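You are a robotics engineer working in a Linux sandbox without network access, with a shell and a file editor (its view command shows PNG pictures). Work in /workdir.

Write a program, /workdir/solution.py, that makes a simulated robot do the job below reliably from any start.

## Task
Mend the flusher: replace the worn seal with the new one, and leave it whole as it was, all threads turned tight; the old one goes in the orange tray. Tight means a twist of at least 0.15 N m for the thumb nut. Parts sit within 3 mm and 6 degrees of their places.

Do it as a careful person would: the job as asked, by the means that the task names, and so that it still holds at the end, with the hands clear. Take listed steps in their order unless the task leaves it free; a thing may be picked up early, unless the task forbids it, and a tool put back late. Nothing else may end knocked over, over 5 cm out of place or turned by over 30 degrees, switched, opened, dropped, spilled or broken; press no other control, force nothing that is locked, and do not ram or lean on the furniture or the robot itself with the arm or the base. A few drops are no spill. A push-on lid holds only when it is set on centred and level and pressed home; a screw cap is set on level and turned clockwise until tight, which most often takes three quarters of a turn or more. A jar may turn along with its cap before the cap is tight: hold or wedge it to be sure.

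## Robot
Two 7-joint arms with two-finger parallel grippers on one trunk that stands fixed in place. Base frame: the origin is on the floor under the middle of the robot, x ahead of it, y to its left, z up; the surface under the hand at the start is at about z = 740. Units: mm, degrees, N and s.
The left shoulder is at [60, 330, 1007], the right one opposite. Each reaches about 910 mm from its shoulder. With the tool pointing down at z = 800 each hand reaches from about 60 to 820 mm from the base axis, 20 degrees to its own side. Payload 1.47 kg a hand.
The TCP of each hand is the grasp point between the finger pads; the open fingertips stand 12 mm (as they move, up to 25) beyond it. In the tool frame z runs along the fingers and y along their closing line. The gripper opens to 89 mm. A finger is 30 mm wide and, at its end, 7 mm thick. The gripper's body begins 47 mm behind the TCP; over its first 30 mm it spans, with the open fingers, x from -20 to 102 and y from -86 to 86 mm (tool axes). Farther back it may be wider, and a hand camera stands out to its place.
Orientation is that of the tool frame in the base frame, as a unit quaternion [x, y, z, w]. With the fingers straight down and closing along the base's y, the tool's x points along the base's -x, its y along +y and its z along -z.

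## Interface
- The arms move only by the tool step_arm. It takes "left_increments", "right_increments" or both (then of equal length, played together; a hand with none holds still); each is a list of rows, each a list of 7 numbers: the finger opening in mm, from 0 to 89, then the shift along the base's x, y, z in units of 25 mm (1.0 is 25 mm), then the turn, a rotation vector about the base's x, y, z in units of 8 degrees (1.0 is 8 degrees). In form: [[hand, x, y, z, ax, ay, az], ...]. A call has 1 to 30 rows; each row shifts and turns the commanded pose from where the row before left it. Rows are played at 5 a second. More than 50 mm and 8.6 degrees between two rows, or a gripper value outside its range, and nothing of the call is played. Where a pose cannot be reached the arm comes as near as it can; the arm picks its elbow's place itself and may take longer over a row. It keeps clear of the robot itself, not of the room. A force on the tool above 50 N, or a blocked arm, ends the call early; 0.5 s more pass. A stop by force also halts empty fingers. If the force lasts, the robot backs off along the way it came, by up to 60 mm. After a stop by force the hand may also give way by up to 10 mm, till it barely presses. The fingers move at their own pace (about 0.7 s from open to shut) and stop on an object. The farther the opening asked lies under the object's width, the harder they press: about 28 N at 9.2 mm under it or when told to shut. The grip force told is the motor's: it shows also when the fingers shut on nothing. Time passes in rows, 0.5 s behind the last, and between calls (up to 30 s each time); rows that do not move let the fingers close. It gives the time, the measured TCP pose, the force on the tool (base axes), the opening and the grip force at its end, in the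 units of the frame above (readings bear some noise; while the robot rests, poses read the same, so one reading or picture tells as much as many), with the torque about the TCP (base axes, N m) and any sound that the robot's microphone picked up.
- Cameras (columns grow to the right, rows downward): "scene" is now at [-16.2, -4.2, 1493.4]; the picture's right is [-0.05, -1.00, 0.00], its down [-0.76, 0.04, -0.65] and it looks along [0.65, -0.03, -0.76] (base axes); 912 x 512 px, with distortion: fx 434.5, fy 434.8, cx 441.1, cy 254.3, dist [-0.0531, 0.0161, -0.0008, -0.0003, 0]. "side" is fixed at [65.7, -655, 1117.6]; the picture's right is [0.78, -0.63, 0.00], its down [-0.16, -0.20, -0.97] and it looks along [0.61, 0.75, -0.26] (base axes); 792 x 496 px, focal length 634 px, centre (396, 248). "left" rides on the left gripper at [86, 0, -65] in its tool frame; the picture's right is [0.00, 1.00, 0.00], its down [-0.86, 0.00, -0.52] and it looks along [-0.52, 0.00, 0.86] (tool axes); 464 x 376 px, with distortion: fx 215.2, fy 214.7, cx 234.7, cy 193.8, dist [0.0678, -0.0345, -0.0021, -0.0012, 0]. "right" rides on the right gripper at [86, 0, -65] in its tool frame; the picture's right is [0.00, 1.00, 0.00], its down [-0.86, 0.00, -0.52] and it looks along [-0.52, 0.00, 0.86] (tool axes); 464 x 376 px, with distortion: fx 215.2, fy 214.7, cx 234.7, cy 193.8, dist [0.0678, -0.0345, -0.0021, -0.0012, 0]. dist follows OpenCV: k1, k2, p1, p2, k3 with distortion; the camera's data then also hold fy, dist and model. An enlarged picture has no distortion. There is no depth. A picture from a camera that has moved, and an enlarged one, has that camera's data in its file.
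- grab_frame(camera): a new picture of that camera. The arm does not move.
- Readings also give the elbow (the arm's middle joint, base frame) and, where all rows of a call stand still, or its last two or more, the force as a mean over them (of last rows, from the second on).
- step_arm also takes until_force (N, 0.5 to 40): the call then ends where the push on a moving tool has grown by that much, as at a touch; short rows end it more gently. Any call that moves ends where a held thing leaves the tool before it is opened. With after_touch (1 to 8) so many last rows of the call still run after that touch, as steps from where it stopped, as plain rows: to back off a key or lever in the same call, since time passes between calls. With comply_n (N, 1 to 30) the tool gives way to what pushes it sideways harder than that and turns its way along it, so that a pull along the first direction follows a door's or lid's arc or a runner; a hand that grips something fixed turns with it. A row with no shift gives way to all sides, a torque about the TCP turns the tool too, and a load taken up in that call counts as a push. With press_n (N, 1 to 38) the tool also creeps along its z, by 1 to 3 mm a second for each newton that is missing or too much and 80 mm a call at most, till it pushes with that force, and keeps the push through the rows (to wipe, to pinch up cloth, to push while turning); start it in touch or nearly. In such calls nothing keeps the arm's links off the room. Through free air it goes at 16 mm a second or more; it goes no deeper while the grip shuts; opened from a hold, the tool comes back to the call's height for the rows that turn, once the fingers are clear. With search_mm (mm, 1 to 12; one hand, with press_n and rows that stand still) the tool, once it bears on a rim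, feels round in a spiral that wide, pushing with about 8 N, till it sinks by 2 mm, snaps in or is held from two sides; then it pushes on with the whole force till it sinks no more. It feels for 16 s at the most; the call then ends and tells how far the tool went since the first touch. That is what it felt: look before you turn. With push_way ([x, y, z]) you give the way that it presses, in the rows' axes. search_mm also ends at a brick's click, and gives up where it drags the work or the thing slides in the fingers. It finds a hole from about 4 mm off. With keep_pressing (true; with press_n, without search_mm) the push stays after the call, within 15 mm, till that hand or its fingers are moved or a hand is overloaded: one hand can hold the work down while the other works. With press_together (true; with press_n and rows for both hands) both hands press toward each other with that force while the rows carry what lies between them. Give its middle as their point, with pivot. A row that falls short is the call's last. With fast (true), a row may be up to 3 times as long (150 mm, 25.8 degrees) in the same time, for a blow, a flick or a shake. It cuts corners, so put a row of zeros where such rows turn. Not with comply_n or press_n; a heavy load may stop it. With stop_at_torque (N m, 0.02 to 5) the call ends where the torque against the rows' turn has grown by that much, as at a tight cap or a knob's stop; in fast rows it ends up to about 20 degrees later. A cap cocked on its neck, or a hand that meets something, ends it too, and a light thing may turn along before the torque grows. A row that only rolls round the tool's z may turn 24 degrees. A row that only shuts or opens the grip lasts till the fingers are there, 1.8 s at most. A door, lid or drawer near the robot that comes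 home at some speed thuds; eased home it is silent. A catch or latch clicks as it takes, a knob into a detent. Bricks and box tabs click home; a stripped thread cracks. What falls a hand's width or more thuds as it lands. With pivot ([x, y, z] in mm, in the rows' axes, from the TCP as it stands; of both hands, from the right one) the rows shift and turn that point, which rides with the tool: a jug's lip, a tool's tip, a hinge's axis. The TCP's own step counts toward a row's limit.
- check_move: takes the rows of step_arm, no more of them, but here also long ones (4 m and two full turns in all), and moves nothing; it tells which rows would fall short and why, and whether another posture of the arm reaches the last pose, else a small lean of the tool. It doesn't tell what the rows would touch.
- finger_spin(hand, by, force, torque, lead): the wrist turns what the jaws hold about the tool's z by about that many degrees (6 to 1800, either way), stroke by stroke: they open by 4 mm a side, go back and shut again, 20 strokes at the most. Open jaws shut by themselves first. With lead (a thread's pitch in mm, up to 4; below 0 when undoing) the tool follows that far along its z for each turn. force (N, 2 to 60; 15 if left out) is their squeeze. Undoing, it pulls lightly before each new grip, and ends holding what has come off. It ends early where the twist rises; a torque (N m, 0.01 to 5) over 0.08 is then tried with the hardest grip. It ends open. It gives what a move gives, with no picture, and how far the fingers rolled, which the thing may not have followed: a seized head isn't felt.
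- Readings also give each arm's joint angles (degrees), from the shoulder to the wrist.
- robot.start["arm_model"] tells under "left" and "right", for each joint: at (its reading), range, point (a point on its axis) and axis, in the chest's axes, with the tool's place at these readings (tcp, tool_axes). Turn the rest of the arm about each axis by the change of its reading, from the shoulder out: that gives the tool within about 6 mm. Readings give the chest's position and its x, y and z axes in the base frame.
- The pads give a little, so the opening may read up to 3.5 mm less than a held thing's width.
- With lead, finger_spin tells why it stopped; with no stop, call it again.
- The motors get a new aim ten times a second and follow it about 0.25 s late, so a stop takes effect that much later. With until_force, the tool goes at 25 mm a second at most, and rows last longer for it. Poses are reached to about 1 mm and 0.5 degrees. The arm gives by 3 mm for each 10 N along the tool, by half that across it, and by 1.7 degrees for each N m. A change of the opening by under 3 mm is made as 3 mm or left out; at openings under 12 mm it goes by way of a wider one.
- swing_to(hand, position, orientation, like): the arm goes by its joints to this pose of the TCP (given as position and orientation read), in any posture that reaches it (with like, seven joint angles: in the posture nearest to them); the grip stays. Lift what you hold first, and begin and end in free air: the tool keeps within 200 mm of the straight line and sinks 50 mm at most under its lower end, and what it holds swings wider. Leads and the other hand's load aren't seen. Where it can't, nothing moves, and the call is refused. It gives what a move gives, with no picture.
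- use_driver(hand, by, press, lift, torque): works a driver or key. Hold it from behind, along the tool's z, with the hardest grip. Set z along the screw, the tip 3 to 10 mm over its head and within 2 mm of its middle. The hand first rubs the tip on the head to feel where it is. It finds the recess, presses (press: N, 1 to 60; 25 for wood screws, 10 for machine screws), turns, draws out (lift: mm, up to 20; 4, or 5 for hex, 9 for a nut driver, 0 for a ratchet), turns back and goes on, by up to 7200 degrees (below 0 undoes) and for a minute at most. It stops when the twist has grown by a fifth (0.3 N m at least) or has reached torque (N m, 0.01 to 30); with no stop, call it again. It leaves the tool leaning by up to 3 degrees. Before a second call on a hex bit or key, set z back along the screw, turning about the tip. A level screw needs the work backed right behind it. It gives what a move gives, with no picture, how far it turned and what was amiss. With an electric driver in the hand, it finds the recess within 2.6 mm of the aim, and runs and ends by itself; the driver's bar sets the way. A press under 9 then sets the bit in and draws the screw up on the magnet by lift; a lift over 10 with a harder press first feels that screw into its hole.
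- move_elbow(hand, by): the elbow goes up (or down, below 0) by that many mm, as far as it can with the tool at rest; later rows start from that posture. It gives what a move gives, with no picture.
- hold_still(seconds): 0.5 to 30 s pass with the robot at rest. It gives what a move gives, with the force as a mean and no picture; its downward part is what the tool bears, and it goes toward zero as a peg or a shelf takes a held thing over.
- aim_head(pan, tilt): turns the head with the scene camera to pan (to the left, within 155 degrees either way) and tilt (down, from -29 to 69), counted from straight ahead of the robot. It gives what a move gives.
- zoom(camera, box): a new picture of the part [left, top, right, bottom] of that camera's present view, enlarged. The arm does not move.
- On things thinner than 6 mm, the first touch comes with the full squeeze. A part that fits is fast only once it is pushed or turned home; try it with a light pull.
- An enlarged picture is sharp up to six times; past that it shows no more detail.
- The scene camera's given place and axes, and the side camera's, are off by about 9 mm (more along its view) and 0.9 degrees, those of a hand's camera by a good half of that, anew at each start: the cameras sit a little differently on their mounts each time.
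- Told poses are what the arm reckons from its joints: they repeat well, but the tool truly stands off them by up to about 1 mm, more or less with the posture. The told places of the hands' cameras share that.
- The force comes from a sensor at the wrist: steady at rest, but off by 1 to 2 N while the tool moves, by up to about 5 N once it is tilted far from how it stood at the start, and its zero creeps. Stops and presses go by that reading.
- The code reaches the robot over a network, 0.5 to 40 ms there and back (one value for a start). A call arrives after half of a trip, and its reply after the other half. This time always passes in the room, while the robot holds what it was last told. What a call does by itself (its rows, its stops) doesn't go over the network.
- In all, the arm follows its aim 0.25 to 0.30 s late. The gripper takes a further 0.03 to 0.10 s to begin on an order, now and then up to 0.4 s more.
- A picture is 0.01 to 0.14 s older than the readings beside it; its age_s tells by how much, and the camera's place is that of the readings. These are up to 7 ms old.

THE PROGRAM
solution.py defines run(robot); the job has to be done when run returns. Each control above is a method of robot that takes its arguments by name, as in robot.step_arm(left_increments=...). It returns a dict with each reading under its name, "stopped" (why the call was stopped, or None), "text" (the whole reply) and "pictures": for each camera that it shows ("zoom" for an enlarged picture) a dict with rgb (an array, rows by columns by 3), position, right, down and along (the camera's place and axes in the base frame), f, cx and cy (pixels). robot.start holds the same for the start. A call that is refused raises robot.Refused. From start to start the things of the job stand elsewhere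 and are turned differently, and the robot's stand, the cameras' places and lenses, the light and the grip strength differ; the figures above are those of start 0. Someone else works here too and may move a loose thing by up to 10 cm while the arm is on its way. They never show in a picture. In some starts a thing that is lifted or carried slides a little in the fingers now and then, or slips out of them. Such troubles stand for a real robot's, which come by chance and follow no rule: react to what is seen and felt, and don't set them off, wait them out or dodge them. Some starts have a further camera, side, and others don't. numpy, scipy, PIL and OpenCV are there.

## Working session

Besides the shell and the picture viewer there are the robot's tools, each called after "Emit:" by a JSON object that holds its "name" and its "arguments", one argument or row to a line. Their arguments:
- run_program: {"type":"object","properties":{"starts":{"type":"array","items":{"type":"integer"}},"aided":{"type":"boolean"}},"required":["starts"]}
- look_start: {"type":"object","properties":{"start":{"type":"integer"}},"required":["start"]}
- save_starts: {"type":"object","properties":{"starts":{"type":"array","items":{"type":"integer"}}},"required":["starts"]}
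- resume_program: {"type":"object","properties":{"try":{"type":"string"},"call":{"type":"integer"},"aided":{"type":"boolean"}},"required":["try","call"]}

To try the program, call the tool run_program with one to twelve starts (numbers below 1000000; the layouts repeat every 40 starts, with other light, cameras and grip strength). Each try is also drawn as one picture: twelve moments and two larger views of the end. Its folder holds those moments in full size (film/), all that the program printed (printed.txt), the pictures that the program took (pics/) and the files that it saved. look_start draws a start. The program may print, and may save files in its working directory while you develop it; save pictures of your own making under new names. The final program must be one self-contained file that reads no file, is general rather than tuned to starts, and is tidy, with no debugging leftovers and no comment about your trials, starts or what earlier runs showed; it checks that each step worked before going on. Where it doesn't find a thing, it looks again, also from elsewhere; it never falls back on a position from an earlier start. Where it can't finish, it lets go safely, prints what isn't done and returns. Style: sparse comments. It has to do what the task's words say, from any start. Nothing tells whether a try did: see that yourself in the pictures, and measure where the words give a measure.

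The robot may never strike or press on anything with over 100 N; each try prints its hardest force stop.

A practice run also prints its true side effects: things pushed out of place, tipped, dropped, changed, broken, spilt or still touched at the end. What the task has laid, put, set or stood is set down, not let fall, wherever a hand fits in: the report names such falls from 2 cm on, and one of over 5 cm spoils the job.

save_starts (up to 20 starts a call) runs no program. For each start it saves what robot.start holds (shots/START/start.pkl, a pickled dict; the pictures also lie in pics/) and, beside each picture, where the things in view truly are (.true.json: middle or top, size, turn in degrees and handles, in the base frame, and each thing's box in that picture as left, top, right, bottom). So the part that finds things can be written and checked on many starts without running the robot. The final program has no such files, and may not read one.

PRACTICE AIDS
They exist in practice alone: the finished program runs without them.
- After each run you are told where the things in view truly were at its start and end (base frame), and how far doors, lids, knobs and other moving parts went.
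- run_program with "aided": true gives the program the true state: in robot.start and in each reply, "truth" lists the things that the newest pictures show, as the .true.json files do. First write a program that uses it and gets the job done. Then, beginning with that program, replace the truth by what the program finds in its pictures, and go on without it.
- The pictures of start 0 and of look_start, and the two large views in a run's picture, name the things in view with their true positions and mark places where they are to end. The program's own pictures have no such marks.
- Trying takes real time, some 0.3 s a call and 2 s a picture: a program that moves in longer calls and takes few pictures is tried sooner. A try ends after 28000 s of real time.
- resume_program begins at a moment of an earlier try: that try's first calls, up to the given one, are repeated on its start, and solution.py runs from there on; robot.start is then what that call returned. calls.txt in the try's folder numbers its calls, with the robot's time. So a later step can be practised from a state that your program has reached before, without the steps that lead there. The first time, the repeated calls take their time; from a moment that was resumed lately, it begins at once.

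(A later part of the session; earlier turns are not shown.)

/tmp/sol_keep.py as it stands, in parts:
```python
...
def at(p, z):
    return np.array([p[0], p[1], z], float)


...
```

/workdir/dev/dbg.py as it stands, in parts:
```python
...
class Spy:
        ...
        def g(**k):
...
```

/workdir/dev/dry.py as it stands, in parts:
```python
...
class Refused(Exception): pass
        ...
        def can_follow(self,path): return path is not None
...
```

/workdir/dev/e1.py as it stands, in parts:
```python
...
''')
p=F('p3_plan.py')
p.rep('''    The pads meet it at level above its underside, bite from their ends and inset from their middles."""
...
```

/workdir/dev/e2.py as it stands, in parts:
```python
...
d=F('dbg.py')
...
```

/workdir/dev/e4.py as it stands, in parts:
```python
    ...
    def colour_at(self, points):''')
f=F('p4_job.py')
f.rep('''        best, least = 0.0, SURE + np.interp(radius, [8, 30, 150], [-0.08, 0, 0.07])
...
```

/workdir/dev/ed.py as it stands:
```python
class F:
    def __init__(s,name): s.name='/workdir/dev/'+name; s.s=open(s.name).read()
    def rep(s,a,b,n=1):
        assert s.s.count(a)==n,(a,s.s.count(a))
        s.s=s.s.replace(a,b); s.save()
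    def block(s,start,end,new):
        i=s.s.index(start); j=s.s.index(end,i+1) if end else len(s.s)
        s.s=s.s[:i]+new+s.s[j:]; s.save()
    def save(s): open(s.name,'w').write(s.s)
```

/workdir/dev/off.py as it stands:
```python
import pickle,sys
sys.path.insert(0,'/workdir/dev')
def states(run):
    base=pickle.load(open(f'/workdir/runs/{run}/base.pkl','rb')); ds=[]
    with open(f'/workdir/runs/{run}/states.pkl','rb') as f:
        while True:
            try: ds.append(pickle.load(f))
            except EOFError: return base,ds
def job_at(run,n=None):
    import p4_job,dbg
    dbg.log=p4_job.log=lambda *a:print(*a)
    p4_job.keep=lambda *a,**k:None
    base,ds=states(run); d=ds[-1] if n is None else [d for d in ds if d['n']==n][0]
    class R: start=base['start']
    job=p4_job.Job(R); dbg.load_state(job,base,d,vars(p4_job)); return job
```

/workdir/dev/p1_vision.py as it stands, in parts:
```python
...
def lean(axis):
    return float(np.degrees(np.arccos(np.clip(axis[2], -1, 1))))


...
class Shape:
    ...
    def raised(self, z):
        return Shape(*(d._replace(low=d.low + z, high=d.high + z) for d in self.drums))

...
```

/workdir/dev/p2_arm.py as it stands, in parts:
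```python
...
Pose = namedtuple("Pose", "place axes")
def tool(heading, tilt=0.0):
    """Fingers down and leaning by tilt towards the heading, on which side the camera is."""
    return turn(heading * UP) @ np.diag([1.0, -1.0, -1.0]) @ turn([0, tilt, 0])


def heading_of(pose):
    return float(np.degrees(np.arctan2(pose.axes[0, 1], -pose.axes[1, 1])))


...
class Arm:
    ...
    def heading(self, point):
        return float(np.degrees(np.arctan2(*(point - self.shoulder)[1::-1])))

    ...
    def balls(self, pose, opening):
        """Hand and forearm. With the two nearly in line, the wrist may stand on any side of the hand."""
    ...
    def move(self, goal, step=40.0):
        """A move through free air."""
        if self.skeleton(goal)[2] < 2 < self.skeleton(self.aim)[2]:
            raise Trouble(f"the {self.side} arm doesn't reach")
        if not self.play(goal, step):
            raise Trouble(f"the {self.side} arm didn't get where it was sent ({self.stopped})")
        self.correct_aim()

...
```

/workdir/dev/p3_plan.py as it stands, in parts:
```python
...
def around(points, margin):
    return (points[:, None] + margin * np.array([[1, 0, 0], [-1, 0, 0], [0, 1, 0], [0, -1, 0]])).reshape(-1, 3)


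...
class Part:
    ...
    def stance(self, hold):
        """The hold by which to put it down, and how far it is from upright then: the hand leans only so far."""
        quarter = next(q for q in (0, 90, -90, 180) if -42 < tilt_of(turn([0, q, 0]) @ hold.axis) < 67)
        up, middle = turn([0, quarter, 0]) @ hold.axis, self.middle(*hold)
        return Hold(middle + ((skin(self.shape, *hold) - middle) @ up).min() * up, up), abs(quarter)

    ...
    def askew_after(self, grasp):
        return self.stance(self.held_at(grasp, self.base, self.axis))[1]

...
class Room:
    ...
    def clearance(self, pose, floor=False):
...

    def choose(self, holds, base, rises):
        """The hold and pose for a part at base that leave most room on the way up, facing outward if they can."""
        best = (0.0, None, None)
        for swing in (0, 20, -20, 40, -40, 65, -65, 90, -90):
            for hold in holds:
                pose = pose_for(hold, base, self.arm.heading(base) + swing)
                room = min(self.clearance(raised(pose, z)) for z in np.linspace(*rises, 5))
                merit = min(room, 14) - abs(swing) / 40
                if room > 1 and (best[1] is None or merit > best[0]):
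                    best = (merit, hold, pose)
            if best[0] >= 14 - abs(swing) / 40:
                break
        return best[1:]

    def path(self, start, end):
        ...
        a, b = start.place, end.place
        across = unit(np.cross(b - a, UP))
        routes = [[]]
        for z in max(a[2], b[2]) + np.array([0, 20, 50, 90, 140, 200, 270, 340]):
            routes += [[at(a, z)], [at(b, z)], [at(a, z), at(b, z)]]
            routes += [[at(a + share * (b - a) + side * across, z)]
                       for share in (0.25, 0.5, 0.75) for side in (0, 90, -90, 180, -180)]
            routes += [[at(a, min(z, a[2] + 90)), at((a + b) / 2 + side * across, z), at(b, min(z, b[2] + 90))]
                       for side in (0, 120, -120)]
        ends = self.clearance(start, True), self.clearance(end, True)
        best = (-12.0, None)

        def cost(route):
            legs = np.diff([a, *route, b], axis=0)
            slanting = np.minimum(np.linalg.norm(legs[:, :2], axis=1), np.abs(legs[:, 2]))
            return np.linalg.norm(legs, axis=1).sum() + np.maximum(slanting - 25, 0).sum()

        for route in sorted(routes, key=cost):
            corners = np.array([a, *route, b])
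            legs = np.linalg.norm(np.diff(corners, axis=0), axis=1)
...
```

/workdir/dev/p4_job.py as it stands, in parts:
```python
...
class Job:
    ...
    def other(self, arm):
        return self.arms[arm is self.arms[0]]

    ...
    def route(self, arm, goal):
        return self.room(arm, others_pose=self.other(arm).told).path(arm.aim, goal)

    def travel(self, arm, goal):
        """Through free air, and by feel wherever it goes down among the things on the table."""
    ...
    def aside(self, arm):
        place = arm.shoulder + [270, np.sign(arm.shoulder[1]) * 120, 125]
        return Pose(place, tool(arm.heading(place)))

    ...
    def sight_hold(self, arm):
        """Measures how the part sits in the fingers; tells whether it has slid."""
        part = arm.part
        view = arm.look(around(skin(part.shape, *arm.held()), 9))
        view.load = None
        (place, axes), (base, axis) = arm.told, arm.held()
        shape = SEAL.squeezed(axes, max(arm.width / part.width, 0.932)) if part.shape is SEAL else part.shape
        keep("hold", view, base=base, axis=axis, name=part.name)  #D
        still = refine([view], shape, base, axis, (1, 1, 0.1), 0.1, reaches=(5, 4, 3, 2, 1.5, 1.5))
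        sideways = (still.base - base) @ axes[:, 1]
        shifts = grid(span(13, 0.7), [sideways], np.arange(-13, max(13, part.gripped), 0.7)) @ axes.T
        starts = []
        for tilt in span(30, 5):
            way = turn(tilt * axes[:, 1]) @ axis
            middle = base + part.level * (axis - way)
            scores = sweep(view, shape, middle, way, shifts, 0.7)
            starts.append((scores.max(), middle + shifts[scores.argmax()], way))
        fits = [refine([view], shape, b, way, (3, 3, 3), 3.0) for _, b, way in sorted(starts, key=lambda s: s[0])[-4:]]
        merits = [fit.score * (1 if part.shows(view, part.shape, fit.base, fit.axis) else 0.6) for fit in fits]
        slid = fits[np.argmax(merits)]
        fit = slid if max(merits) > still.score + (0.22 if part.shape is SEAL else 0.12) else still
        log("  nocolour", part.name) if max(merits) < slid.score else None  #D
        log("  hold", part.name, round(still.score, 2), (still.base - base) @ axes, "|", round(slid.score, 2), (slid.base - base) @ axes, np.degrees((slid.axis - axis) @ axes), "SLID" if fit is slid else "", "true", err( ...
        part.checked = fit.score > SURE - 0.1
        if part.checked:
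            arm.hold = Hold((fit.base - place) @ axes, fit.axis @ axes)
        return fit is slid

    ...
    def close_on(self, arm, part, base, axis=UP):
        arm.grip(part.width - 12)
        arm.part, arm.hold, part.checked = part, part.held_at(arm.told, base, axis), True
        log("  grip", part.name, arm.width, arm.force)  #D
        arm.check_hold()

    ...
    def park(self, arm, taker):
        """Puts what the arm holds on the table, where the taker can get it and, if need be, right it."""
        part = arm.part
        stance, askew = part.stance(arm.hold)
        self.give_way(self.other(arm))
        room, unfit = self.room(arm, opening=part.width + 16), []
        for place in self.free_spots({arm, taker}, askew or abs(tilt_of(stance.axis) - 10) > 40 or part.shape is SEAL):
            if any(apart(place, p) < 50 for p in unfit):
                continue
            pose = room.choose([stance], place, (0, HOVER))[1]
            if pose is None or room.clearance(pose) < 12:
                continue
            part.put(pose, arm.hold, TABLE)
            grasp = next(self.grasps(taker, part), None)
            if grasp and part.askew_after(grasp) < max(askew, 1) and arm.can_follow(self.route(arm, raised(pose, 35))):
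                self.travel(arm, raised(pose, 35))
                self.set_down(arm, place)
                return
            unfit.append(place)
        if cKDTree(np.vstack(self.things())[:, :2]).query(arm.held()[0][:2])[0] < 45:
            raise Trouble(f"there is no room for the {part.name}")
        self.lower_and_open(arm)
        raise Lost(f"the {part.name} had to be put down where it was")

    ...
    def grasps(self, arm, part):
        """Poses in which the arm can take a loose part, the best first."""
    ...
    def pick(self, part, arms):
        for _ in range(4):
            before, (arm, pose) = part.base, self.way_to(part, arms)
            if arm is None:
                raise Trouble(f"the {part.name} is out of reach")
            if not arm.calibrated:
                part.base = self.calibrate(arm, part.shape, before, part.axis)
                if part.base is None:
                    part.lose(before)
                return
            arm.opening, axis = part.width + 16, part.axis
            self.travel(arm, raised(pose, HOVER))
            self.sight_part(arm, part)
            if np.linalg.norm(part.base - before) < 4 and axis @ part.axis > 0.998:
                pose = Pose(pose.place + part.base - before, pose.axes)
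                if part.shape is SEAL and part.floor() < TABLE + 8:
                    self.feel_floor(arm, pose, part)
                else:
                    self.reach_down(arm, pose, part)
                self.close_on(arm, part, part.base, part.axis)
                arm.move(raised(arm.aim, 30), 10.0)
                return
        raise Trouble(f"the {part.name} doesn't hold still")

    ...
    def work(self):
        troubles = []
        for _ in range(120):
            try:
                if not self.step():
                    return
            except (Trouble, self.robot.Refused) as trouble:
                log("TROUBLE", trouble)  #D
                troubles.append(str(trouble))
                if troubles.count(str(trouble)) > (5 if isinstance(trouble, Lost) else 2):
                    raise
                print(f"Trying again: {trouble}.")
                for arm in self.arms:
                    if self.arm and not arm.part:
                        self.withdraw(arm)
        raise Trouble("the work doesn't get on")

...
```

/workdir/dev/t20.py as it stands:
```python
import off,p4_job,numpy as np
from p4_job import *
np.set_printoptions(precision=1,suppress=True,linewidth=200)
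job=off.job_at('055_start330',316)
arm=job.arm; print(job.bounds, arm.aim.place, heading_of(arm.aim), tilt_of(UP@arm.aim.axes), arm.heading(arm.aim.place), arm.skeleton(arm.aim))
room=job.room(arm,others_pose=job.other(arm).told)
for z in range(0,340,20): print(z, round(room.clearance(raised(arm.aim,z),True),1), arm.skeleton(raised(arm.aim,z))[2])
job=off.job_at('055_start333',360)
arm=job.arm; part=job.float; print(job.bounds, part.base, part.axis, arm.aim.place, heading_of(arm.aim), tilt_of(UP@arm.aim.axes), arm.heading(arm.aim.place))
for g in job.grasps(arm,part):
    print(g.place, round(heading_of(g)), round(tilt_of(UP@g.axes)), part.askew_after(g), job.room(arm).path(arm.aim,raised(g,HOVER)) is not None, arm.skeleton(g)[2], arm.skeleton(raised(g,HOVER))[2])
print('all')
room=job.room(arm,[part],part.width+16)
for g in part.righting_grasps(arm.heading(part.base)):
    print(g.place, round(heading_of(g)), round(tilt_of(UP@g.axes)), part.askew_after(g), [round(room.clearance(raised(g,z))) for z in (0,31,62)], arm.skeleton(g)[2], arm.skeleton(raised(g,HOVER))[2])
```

```bash
cd /workdir/dev; mkdir -p bak9; cp p*.py dbg.py bak9/; cat > e6.py <<'EOF'
from ed import *
f=F('p3_plan.py')
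f.rep('''                       for side in (0, 120, -120)]
''','''                       for side in (0, 120, -120)]
            for way in around(np.zeros((1, 3)), 70):
                routes += [[a + way, at(a + way, z), at(b, z)], [at(a, z), at(b + way, z), b + way]]
''')
f=F('p4_job.py')
f.rep('''            if pose is None or room.clearance(pose) < 12:
                continue
''','''            if pose is None or room.clearance(pose) < 12 or room.headroom(pose) < 2:
                continue
''')
f.rep('''            grasp = next(self.grasps(taker, part), None)
            if grasp and part.askew_after(grasp) < max(askew, 1) and arm.can_follow(self.route(arm, raised(pose, 35))):
                self.travel(arm, raised(pose, 35))
''','''            grasp = next(self.grasps(taker, part), None)
            fit = grasp and part.askew_after(grasp) < max(askew, 1) and not (askew and room.headroom(grasp) < 2)
            if fit and arm.can_follow(self.route(arm, raised(pose, 35))):
                self.travel(arm, raised(pose, 35))
''')
f.rep('''        part = arm.part
        self.sight_hold(arm)
        pose = pose_for''','''        part = arm.part
        if not part.stance(arm.hold)[1]:
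            self.sight_hold(arm)
        pose = pose_for''')
f.rep('''                self.close_on(arm, part, part.base, part.axis)
                arm.move(raised(arm.aim, 30), 10.0)
''','''                if lean(part.axis) > 20 and part.askew_after(pose) > lean(part.axis) - 45:
                    self.bad_spots.append(part.base[None])
                self.close_on(arm, part, part.base, part.axis)
                arm.move(raised(arm.aim, 30), 10.0)
''')
f.rep("(5 if isinstance(trouble, Lost) else 2)","(5 if isinstance(trouble, Lost) else 3)")
f=F('p3_plan.py')
f.rep('''    def choose(self, holds, base, rises):''','''    def headroom(self, pose):
        """The least clearance on the way straight up from a pose."""
        return min(self.clearance(raised(pose, z)) for z in np.linspace(60, 150, 4))

    def choose(self, holds, base, rises):''')
EOF
PYTHONPATH=. python3 e6.py; cat >> t20.py <<'EOF'
job=off.job_at('055_start330',316); arm=job.arm
print([p.place for p in job.route(arm,job.aside(arm))])
EOF
PYTHONPATH=.:$PYTHONPATH python3 t20.py | tail -20;  (time python3 dry.py "list(range(120,160))") > dry_a.txt 2>&1; grep -v " ok .*\[\]" dry_a.txt | cut -c1-200; (time python3 dry.py "list(range(120,160))" 0.12 "[0,1]") > dry_b.txt 2>&1; grep -c " ok " dry_b.txt;  grep -v " ok " dry_b.txt | cut -c1-300
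```

```text
320 40.0 82.93007577172278
survey right at [ 656.5 -116.3  740. ] at [ 698.8 -523.4  754. ] at [655.  110.2 744. ] None
[[ 320. -780.]
 [ 940.  420.]] [ 484.  -532.8  761.8] [-0.9  0.4  0. ] [ 483.9 -536.6  835.3] -26.00005378943702 -34.918341380899186 -25.967785543092948
[ 458.1 -520.1  777.7] -26 55 0 False 65.40188933086273 65.40188933086273
[ 456.1 -519.1  776.7] -26 60 0 False 57.203947122577176 57.203947122577176
[ 469.1 -525.5  779.9] -26 -35 90 True 115.87605659263863 110.14785350740192
[ 470.8 -526.3  779.7] -26 -39 90 True 97.15714377862946 92.32230128407309
[ 467.8 -524.9  775.6] -26 0 90 True 246.0697790104133 246.0697790104133
[ 462.5 -522.3  779.3] -26 -20 90 True 188.83761111435916 180.6800864100162
all
[ 458.1 -520.1  777.7] -26 55 0 [40, 40, 40] 65.40188933086273 65.40188933086273
[ 456.1 -519.1  776.7] -26 60 0 [40, 40, 40] 57.203947122577176 57.203947122577176
[ 469.1 -525.5  779.9] -26 -35 90 [30, 40, 40] 115.87605659263863 110.14785350740192
[ 470.8 -526.3  779.7] -26 -39 90 [24, 40, 40] 97.15714377862946 92.32230128407309
[ 467.8 -524.9  775.6] -26 0 90 [18, 28, 40] 246.0697790104133 246.0697790104133
[ 473.2 -527.5  779.3] -26 20 90 [-59, -55, -44] 172.1943047090648 172.1943047090648
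[ 462.5 -522.3  779.3] -26 -20 90 [40, 40, 40] 188.83761111435916 180.6800864100162
[ 465.3 -523.6  779.8] -26 38 90 [-64, -71, -68] 107.39341701008789 107.39341701008789
survey right at [699.1 -95.4 740. ] at [ 745.9 -519.7  754. ] at [687.4 124.4 744. ] None

real	1m5.708s
user	2m3.278s
sys	0m0.336s
70
124/1 FAIL the lift tube is out of reach picks 9 len 7 cpu 4 ['drop thumb nut [442. 175. 740.] [ 0.  0. 10.]', 'drop lift tube [409. 216. 762.] [-9. -3. -2.]', 'shifted lift tube [489. 614. 740.]']
128/1 FAIL the lift tube is out of reach picks 9 len 8 cpu 3 ['drop lift tube [579. 186. 794.] [ -0.  -0. -10.]', 'drop lift tube [632. 217. 794.] [ -0.  -0. -10.]', 'drop lift tube [539. 473. 762.] [ -0. -10.  -2.]']
129/0 FAIL the rod cap is out of reach picks 18 len 13 cpu 6 ['drop thumb nut [475. 118. 740.] [ 0.  0. 10.]', 'drop thumb nut [475. 190. 740.] [ 0.  0. 10.]', 'drop rod cap [617. 235. 757.] [ -0.  -0. -10.]']
135/0 FAIL the lift tube is out of reach picks 7 len 7 cpu 2 ['drop lift tube [402.  80. 762.] [ 3.  9. -2.]']
137/0 FAIL the rod cap is out of reach picks 17 len 13 cpu 3 ['drop thumb nut [492. 280. 754.] [ 3. 10.  0.]', 'drop thumb nut [469. 205. 740.] [ 0.  0. 10.]', 'drop rod cap [342.  34. 751.] [-9.  5.  0.]']
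142/0 FAIL the rod cap is out of reach picks 14 len 12 cpu 3 ['shifted valve cage [607. 260. 740.]', 'drop float [678.  61. 762.] [-9.  5.  0.]', 'drop float [531. -10. 762.] [-5. -9. -0.]']
143/0 FAIL the lift tube is out of reach picks 8 len 9 cpu 2 ['drop valve cage [485. 264. 740.] [ 0.  0. 10.]', 'drop lift tube [461. 325. 762.] [10.  0. -2.]']
144/1 FAIL the rod cap is out of reach picks 16 len 14 cpu 4 ['drop worn seal [544. -39. 740.] [ 0.  0. 10.]', 'drop float [387. 372. 762.] [10. -3. -0.]', 'drop thumb nut [467. 206. 740.] [ 0.  0. 10.]']
146/0 FAIL the float is out of reach picks 9 len 12 cpu 2 ['drop valve cage [499. -12. 740.] [ 0.  0. 10.]', 'drop float [450.  66. 762.] [7. 7. 0.]', 'drop worn seal [625. -30. 740.] [ 0.  0. 10.]']
155/0 FAIL the worn seal is out of reach picks 7 len 13 cpu 3 ['drop lift tube [ 606. -211.  794.] [ -0.  -0. -10.]', 'drop worn seal [ 563. -139.  740.] [ 0.  0. 10.]', 'drop worn seal [475. 202. 740.] [ 0.  0. 10.]']

real	2m40.512s
user	5m12.761s
sys	0m0.388sTraceback (most recent call last):
  File "/workdir/dev/t20.py", line 17, in <module>
    print([p.place for p in job.route(arm,job.aside(arm))])
                            ~~~~~~~~~^^^^^^^^^^^^^^^^^^^^
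TypeError: 'NoneType' object is not iterable
```

```bash
cd /workdir/dev; cat > t21.py <<'EOF'
import off,p4_job,numpy as np
from p4_job import *
np.set_printoptions(precision=1,suppress=True,linewidth=200)
job=off.job_at('055_start330',316)
arm=job.arm
room=job.room(arm,others_pose=job.other(arm).told)
print(job.leaflet.min(0),job.leaflet.max(0))
for way in around(np.zeros((1,3)),70):
    p=Pose(arm.aim.place+way,arm.aim.axes)
    print(way,[round(room.clearance(raised(p,z),True)) for z in range(0,340,20)])
goal=job.aside(arm); high=at(arm.aim.place,goal.place[2])
ends = [goal] + [Pose(high, tool(heading, tilt)) for tilt in (25, 50, 75) for heading in (heading_of(arm.aim), arm.heading(high))]
for e in ends:
    r=job.route(arm,e); print(room.clearance(e,True), r and [p.place for p in r])
b=arm.balls(raised(arm.aim,60),60); d=room.tree.query(b[:,:3]); g=d[0]-b[:,3]; i=g.argmin(); print(b[i], room.tree.data[d[1][i]])
EOF
PYTHONPATH=.:$PYTHONPATH python3 t21.py
```

```text
survey right at [699.1 -95.4 740. ] at [ 745.9 -519.7  754. ] at [687.4 124.4 744. ] None
[ 337.  -389.7  740. ] [ 565.3   70.5 1012. ]
[70.  0.  0.] [-52, -83, -83, -79, -70, -59, -45, -30, -14, 3, 20, 38, 40, 40, 40, 40, 40]
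[-70.   0.   0.] [40, 40, 40, 39, 40, 40, 40, 40, 40, 40, 40, 40, 40, 40, 40, 40, 40]
[ 0. 70.  0.] [28, 21, -10, -40, -34, -26, -15, -3, 11, 26, 40, 40, 40, 40, 40, 40, 40]
[  0. -70.   0.] [40, 37, 15, 17, 22, 28, 36, 40, 40, 40, 40, 40, 40, 40, 40, 40, 40]
40.0 None
40.0 None
40.0 None
40.0 [array([ 393.4, -546.7,  839.7]), array([ 393.4, -546.7, 1132.1]), array([ 463.4, -546.7, 1132.1])]
40.0 [array([ 393.4, -546.7,  839.7]), array([ 393.4, -546.7, 1132.1]), array([ 463.4, -546.7, 1132.1])]
40.0 [array([ 393.4, -546.7,  839.7]), array([ 393.4, -546.7, 1132.1]), array([ 463.4, -546.7, 1132.1])]
40.0 [array([ 393.4, -546.7,  839.7]), array([ 393.4, -546.7, 1132.1]), array([ 463.4, -546.7, 1132.1])]
[ 285.8 -452.1 1042.5  171. ] [ 413.5 -386.9 1012. ]
```

```bash
cd /workdir/dev; grep -n "headroom\|around(np.zeros\|else 3)" p3_plan.py p4_job.py; python3 build.py hook nut
```

```text
p3_plan.py:177:    def headroom(self, pose):
p3_plan.py:206:            for way in around(np.zeros((1, 3)), 70):
p4_job.py:605:            if pose is None or room.clearance(pose) < 12 or room.headroom(pose) < 2:
p4_job.py:609:            fit = grasp and part.askew_after(grasp) < max(askew, 1) and not (askew and room.headroom(grasp) < 2)
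p4_job.py:788:                if troubles.count(str(trouble)) > (5 if isinstance(trouble, Lost) else 3):
1836 lines
```

```bash
cd /workdir/dev; python3 build.py hook nut,float
```

```text
1836 lines
```

Emit:
{"name": "run_program", "arguments": {
  "starts": [330,333,314,315,318,329,331,332],
  "aided": true
}}

```text
start 330: the program ran to its end; ended at 1441 s after 725 calls; force stops 0; side effects: none; picture: runs/056_start330/film.png
truly, at the start (base frame, mm): valve seat middle [699.0, -96.0, 813.0], turned 108.0 degrees; new seal middle [742.0, -518.0, 757.0], turned 88.0 degrees; valve cage middle [699.0, -96.0, 816.0], turned 108.0 degrees; thumb nut middle [699.0, -96.0, 864.0], turned 108.0 degrees; rod cap middle [699.0, -96.0, 884.0], turned 108.0 degrees; worn seal middle [699.0, -96.0, 793.0], turned 108.0 degrees; orange tray top [686.0, 121.0, 744.0], turned 100.0 degrees; flusher leaflet middle [443.0, -158.0, 873.0], turned 93.0 degrees
truly, at the end (base frame, mm): valve seat middle [699.0, -96.0, 813.0], turned 106.0 degrees; new seal middle [699.0, -96.0, 793.0], turned 165.0 degrees; valve cage middle [699.0, -97.0, 816.0], turned 80.0 degrees; thumb nut middle [699.0, -96.0, 864.0], turned 91.0 degrees; rod cap middle [699.0, -96.0, 884.0], turned 108.0 degrees; worn seal middle [687.0, 123.0, 747.0], turned 123.0 degrees; orange tray top [687.0, 121.0, 744.0], turned 100.0 degrees; flusher leaflet middle [443.0, -158.0, 873.0], turned 93.0 degrees
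Trying again: test.
The thumb nut is tight at 0.30 N m.

start 333: the program ran to its end; ended at 1179 s after 646 calls; force stops 0; side effects: none; picture: runs/056_start333/film.png
truly, at the start (base frame, mm): valve seat middle [656.0, -115.0, 813.0], turned 146.0 degrees; new seal middle [699.0, -523.0, 757.0], turned 97.0 degrees; valve cage middle [656.0, -115.0, 816.0], turned 146.0 degrees; thumb nut middle [656.0, -115.0, 864.0], turned 146.0 degrees; rod cap middle [656.0, -115.0, 884.0], turned 146.0 degrees; worn seal middle [656.0, -115.0, 793.0], turned 146.0 degrees; orange tray top [653.0, 106.0, 744.0], turned 81.0 degrees; flusher leaflet middle [447.0, -141.0, 873.0], turned 89.0 degrees
truly, at the end (base frame, mm): 
truly, parts that move: green mailer right outer wall turns from 90 (shut) to 0 (open) degrees: -0 at the start, -0 to -0 on the way, -0 at the end; green mailer right inner wall turns from 90 (shut) to 0 (open) degrees: 0 at the start, 0 to 0 on the way, 0 at the end
Trying again: test.
Trying again: the new seal isn't in the hand.
Trying again: the new seal can't be found.
Trying again: the new seal can't be found.
Trying again: the new seal can't be found.
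Stopped: the new seal can't be found.
Not done: the new seal isn't in its place.
Not done: the lift tube isn't in its place.
Not done: the float isn't in its place.
Not done: the valve cage isn't in its place.
Not done: the thumb nut isn't in its place.
Not done: the rod cap isn't in its place.

start 314: the program ran to its end; ended at 1459 s after 697 calls; force stops 0; side effects: none; picture: runs/056_start314/film.png
truly, at the start (base frame, mm): valve seat middle [662.0, -174.0, 813.0], turned 117.0 degrees; new seal middle [633.0, -403.0, 757.0], turned 84.0 degrees; valve cage middle [662.0, -174.0, 816.0], turned 117.0 degrees; thumb nut middle [662.0, -174.0, 864.0], turned 117.0 degrees; rod cap middle [662.0, -174.0, 884.0], turned 117.0 degrees; worn seal middle [662.0, -174.0, 793.0], turned 117.0 degrees; orange tray top [627.0, 151.0, 744.0], turned 116.0 degrees; flusher leaflet middle [422.0, -182.0, 873.0], turned 92.0 degrees
truly, at the end (base frame, mm): valve seat middle [662.0, -174.0, 813.0], turned 114.0 degrees; new seal middle [662.0, -174.0, 793.0], turned 103.0 degrees; valve cage middle [662.0, -174.0, 816.0], turned -161.0 degrees; thumb nut middle [662.0, -174.0, 864.0], turned 15.0 degrees; rod cap middle [662.0, -174.0, 884.0], turned 119.0 degrees; worn seal middle [628.0, 155.0, 747.0], turned 140.0 degrees; orange tray top [627.0, 151.0, 744.0], turned 116.0 degrees; flusher leaflet middle [422.0, -182.0, 873.0], turned 92.0 degrees
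Trying again: test.
Trying again: the float isn't in the hand.
Trying again: the right arm has no clear path.
The thumb nut is tight at 0.32 N m.

start 315: the program ran to its end; ended at 1295 s after 668 calls; force stops 0; side effects: none; picture: runs/056_start315/film.png
truly, at the start (base frame, mm): valve seat middle [665.0, -158.0, 813.0], turned 113.0 degrees; new seal middle [619.0, -388.0, 757.0], turned 74.0 degrees; valve cage middle [665.0, -158.0, 816.0], turned 113.0 degrees; thumb nut middle [665.0, -158.0, 864.0], turned 113.0 degrees; rod cap middle [665.0, -158.0, 884.0], turned 113.0 degrees; worn seal middle [665.0, -158.0, 793.0], turned 113.0 degrees; orange tray top [600.0, 199.0, 744.0], turned 77.0 degrees; flusher leaflet middle [420.0, -156.0, 873.0], turned 92.0 degrees; scrap tray middle [600.0, 199.0, 752.0], turned 77.0 degrees
truly, at the end (base frame, mm): valve seat middle [664.0, -158.0, 813.0], turned 113.0 degrees; new seal middle [664.0, -158.0, 793.0], turned 116.0 degrees; valve cage middle [665.0, -158.0, 816.0], turned 116.0 degrees; thumb nut middle [664.0, -158.0, 864.0], turned 123.0 degrees; rod cap middle [664.0, -158.0, 884.0], turned 115.0 degrees; worn seal middle [601.0, 203.0, 747.0], turned 121.0 degrees; orange tray top [601.0, 199.0, 744.0], turned 77.0 degrees; flusher leaflet middle [420.0, -149.0, 873.0], turned 91.0 degrees
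Trying again: test.
The thumb nut is tight at 0.31 N m.

start 318: the program ran to its end; ended at 1716 s after 821 calls; force stops 0; side effects: none; picture: runs/056_start318/film.png
truly, at the start (base frame, mm): valve seat middle [709.0, -134.0, 813.0], turned 49.0 degrees; new seal middle [628.0, -584.0, 757.0], turned 102.0 degrees; valve cage middle [709.0, -134.0, 816.0], turned 49.0 degrees; thumb nut middle [709.0, -134.0, 864.0], turned 49.0 degrees; rod cap middle [709.0, -134.0, 884.0], turned 49.0 degrees; worn seal middle [709.0, -134.0, 793.0], turned 49.0 degrees; orange tray top [702.0, 121.0, 744.0], turned 74.0 degrees; flusher leaflet middle [435.0, -219.0, 873.0], turned 88.0 degrees
truly, at the end (base frame, mm): valve seat middle [708.0, -133.0, 813.0], turned 47.0 degrees; new seal middle [708.0, -133.0, 793.0], turned 136.0 degrees; valve cage middle [709.0, -133.0, 816.0], turned 48.0 degrees; thumb nut middle [708.0, -133.0, 864.0], turned 35.0 degrees; rod cap middle [708.0, -133.0, 884.0], turned 51.0 degrees; worn seal middle [704.0, 125.0, 747.0], turned 71.0 degrees; orange tray top [702.0, 121.0, 744.0], turned 74.0 degrees; flusher leaflet middle [437.0, -222.0, 873.0], turned 89.0 degrees
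Trying again: test.
The thumb nut is tight at 0.30 N m.
Trying again: the rod cap isn't in the hand.
Trying again: the rod cap isn't in the hand.
Trying again: the rod cap isn't in the hand.
Trying again: the rod cap doesn't hold still.
Trying again: the rod cap isn't in the hand.
Trying again: something is in the hand's way.
Trying again: something is in the hand's way.
Trying again: something is in the hand's way.

start 329: the program ran to its end; ended at 1166 s after 575 calls; force stops 0; side effects: none; picture: runs/056_start329/film.png
truly, at the start (base frame, mm): valve seat middle [568.0, 303.0, 813.0], turned -140.0 degrees; new seal middle [636.0, 472.0, 757.0], turned -97.0 degrees; valve cage middle [568.0, 303.0, 816.0], turned -140.0 degrees; thumb nut middle [568.0, 303.0, 864.0], turned -140.0 degrees; rod cap middle [568.0, 303.0, 884.0], turned -140.0 degrees; worn seal middle [568.0, 303.0, 793.0], turned -140.0 degrees; orange tray top [596.0, -110.0, 744.0], turned -62.0 degrees; spares tray middle [636.0, 472.0, 749.0], turned -97.0 degrees
truly, at the end (base frame, mm): valve seat middle [568.0, 303.0, 813.0], turned -141.0 degrees; valve cage middle [567.0, 302.0, 816.0], turned -140.0 degrees; thumb nut middle [568.0, 303.0, 864.0], turned -146.0 degrees; rod cap middle [568.0, 303.0, 884.0], turned -145.0 degrees; worn seal middle [598.0, -105.0, 747.0], turned -176.0 degrees; orange tray top [596.0, -110.0, 744.0], turned -62.0 degrees
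Trying again: test.
Trying again: the left arm didn't get where it was sent (fell short).
Trying again: the left arm didn't get where it was sent (fell short).
The thumb nut is tight at 0.30 N m.

start 331: the program ran to its end; ended at 1291 s after 686 calls; force stops 0; side effects: none; picture: runs/056_start331/film.png
truly, at the start (base frame, mm): valve seat middle [534.0, 312.0, 813.0], turned -97.0 degrees; new seal middle [634.0, 464.0, 757.0], turned -115.0 degrees; valve cage middle [534.0, 312.0, 816.0], turned -97.0 degrees; thumb nut middle [534.0, 312.0, 864.0], turned -97.0 degrees; rod cap middle [534.0, 312.0, 884.0], turned -97.0 degrees; worn seal middle [534.0, 312.0, 793.0], turned -97.0 degrees; orange tray top [653.0, -105.0, 744.0], turned -116.0 degrees; scrap tray middle [653.0, -105.0, 752.0], turned -116.0 degrees
truly, at the end (base frame, mm): valve seat middle [534.0, 312.0, 813.0], turned -98.0 degrees; new seal middle [534.0, 312.0, 793.0], turned -110.0 degrees; valve cage middle [534.0, 312.0, 816.0], turned -99.0 degrees; thumb nut middle [534.0, 312.0, 864.0], turned -74.0 degrees; rod cap middle [534.0, 312.0, 884.0], turned -100.0 degrees; worn seal middle [653.0, -102.0, 747.0], turned -133.0 degrees; orange tray top [653.0, -105.0, 744.0], turned -116.0 degrees
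Trying again: test.
Trying again: the lift tube isn't where it was.
Trying again: the left arm didn't get where it was sent (fell short).
Trying again: the left arm didn't get where it was sent (fell short).
The thumb nut is tight at 0.30 N m.

start 332: the program ran to its end; ended at 1292 s after 663 calls; force stops 0; side effects: none; picture: runs/056_start332/film.png
truly, at the start (base frame, mm): valve seat middle [625.0, 112.0, 813.0], turned -137.0 degrees; new seal middle [682.0, 299.0, 757.0], turned -102.0 degrees; valve cage middle [625.0, 112.0, 816.0], turned -137.0 degrees; thumb nut middle [625.0, 112.0, 864.0], turned -137.0 degrees; rod cap middle [625.0, 112.0, 884.0], turned -137.0 degrees; worn seal middle [625.0, 112.0, 793.0], turned -137.0 degrees; orange tray top [650.0, -279.0, 744.0], turned -110.0 degrees
truly, at the end (base frame, mm): valve seat middle [625.0, 112.0, 813.0], turned -138.0 degrees; new seal middle [625.0, 111.0, 793.0], turned -121.0 degrees; valve cage middle [625.0, 112.0, 816.0], turned -137.0 degrees; thumb nut middle [625.0, 112.0, 864.0], turned -131.0 degrees; rod cap middle [625.0, 112.0, 884.0], turned -137.0 degrees; worn seal middle [650.0, -277.0, 747.0], turned -172.0 degrees; orange tray top [650.0, -279.0, 744.0], turned -110.0 degrees
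Trying again: the thumb nut isn't in the hand.
Trying again: test.
Trying again: the thumb nut had to be put down where it was.
The thumb nut is tight at 0.31 N m.
```

```bash
cd /workdir/runs; awk '/HOOK done/{f=1} f' 056_start333/log.txt | grep -v "# finger_spin" | cut -c1-260 | head -70
```

```text
[335 693s] HOOK done
[335 693s] TROUBLE test
[335 693s] STEP [] []
[338 696s]   spot float 150 1 (0.79, (0.0), ([0., 0., 1.]), 'err [-0.1 -0.4  0. ] tilt 179')
[338 696s] STEP [] []
[341 699s]   spot thumb nut 150 1 (0.81, (0.0), ([0., 0., 1.]), 'err [-0.3 -0.8  0. ] tilt 180')
[341 699s] STEP [] []
[346 718s]   spot new seal 8 1 (0.89, (14.0), ([0., 0., 1.]), 'err [-0.2 -0.5  0. ]')
[349 720s]   spot new seal 8 1 (0.89, (14.0), ([0., 0., 1.]), 'err [-0.5 -0.7  0. ]')
[352 725s]   grip new seal 44.8 [ 0.6 -0.3  0.6]
[353 726s] STEP [] ['new seal']
[356 731s]       # step_arm {} | stopped in row 3 (right hand): the held thing left the tool; the commanded pose is now the measured one ['heard: thud'] [664.9, -264.6, 918.7] 35.5 [ -0.  20.  -2. 106.  44.  46. -92.]
[356 731s] TROUBLE the new seal isn't in the hand
[356 731s] STEP [] []
[359 734s]   spot new seal 150 1 0.0
[359 734s]   spot new seal 150 0 0.0
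[362 737s]   spot new seal 150 1 0.0
[362 737s]   spot new seal 150 0 0.0
[365 741s]   spot new seal 150 1 0.0
[365 741s]   spot new seal 150 0 0.0
[368 745s]   spot new seal 150 1 0.0
[368 745s]   spot new seal 150 0 0.0
[371 750s]   spot new seal 150 1 0.0
[371 750s]   spot new seal 150 0 0.0
[374 754s]   spot new seal 150 1 0.0
[374 754s]   spot new seal 150 0 0.0
[377 760s]   spot new seal 150 1 0.0
[377 760s]   spot new seal 150 0 0.0
[380 764s]   spot new seal 150 1 0.0
[380 764s]   spot new seal 150 0 0.0
[385 770s]   spot new seal 150 1 0.0
[385 770s]   spot new seal 150 0 0.0
[393 781s]   spot new seal 150 1 0.0
[393 781s]   spot new seal 150 0 0.0
[401 794s]   spot new seal 150 1 0.0
[401 794s]   spot new seal 150 0 0.0
[405 804s]   spot new seal 150 1 0.0
[405 804s]   spot new seal 150 0 0.0
[410 812s]   spot new seal 150 1 0.0
[410 812s]   spot new seal 150 0 0.0
[418 826s]   spot new seal 150 1 0.0
[418 826s]   spot new seal 150 0 0.0
[421 830s]   spot new seal 150 1 0.0
[421 830s]   spot new seal 150 0 0.0
[423 834s]       # move_elbow {'hand': 'left', 'by': 300} | None ['left hand out of reach, approached as far as the arm can: row 1'] [299.6, 400.0, 936.2] 88.8 [-23. -45.   6. 159.   4.  66.  -4.]
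[425 835s]   spot new seal 150 1 0.0
[425 835s]   spot new seal 150 0 0.0
[425 835s] TROUBLE the new seal can't be found
[425 835s] STEP [] []
[432 846s]   spot new seal 150 1 0.0
[432 846s]   spot new seal 150 0 0.0
[435 849s]   spot new seal 150 1 0.0
[435 849s]   spot new seal 150 0 0.0
[438 854s]   spot new seal 150 1 0.0
[438 854s]   spot new seal 150 0 0.0
[441 859s]   spot new seal 150 1 0.0
[441 859s]   spot new seal 150 0 0.0
[444 864s]   spot new seal 150 1 0.0
[444 864s]   spot new seal 150 0 0.0
[447 868s]   spot new seal 150 1 0.0
[447 868s]   spot new seal 150 0 0.0
[450 874s]   spot new seal 150 1 0.0
[450 874s]   spot new seal 150 0 0.0
[453 878s]   spot new seal 150 1 0.0
[453 878s]   spot new seal 150 0 0.0
[457 883s]   spot new seal 150 1 0.0
[457 883s]   spot new seal 150 0 0.0
[465 895s]   spot new seal 150 1 0.0
[465 895s]   spot new seal 150 0 0.0
[473 909s]   spot new seal 150 1 0.0
```

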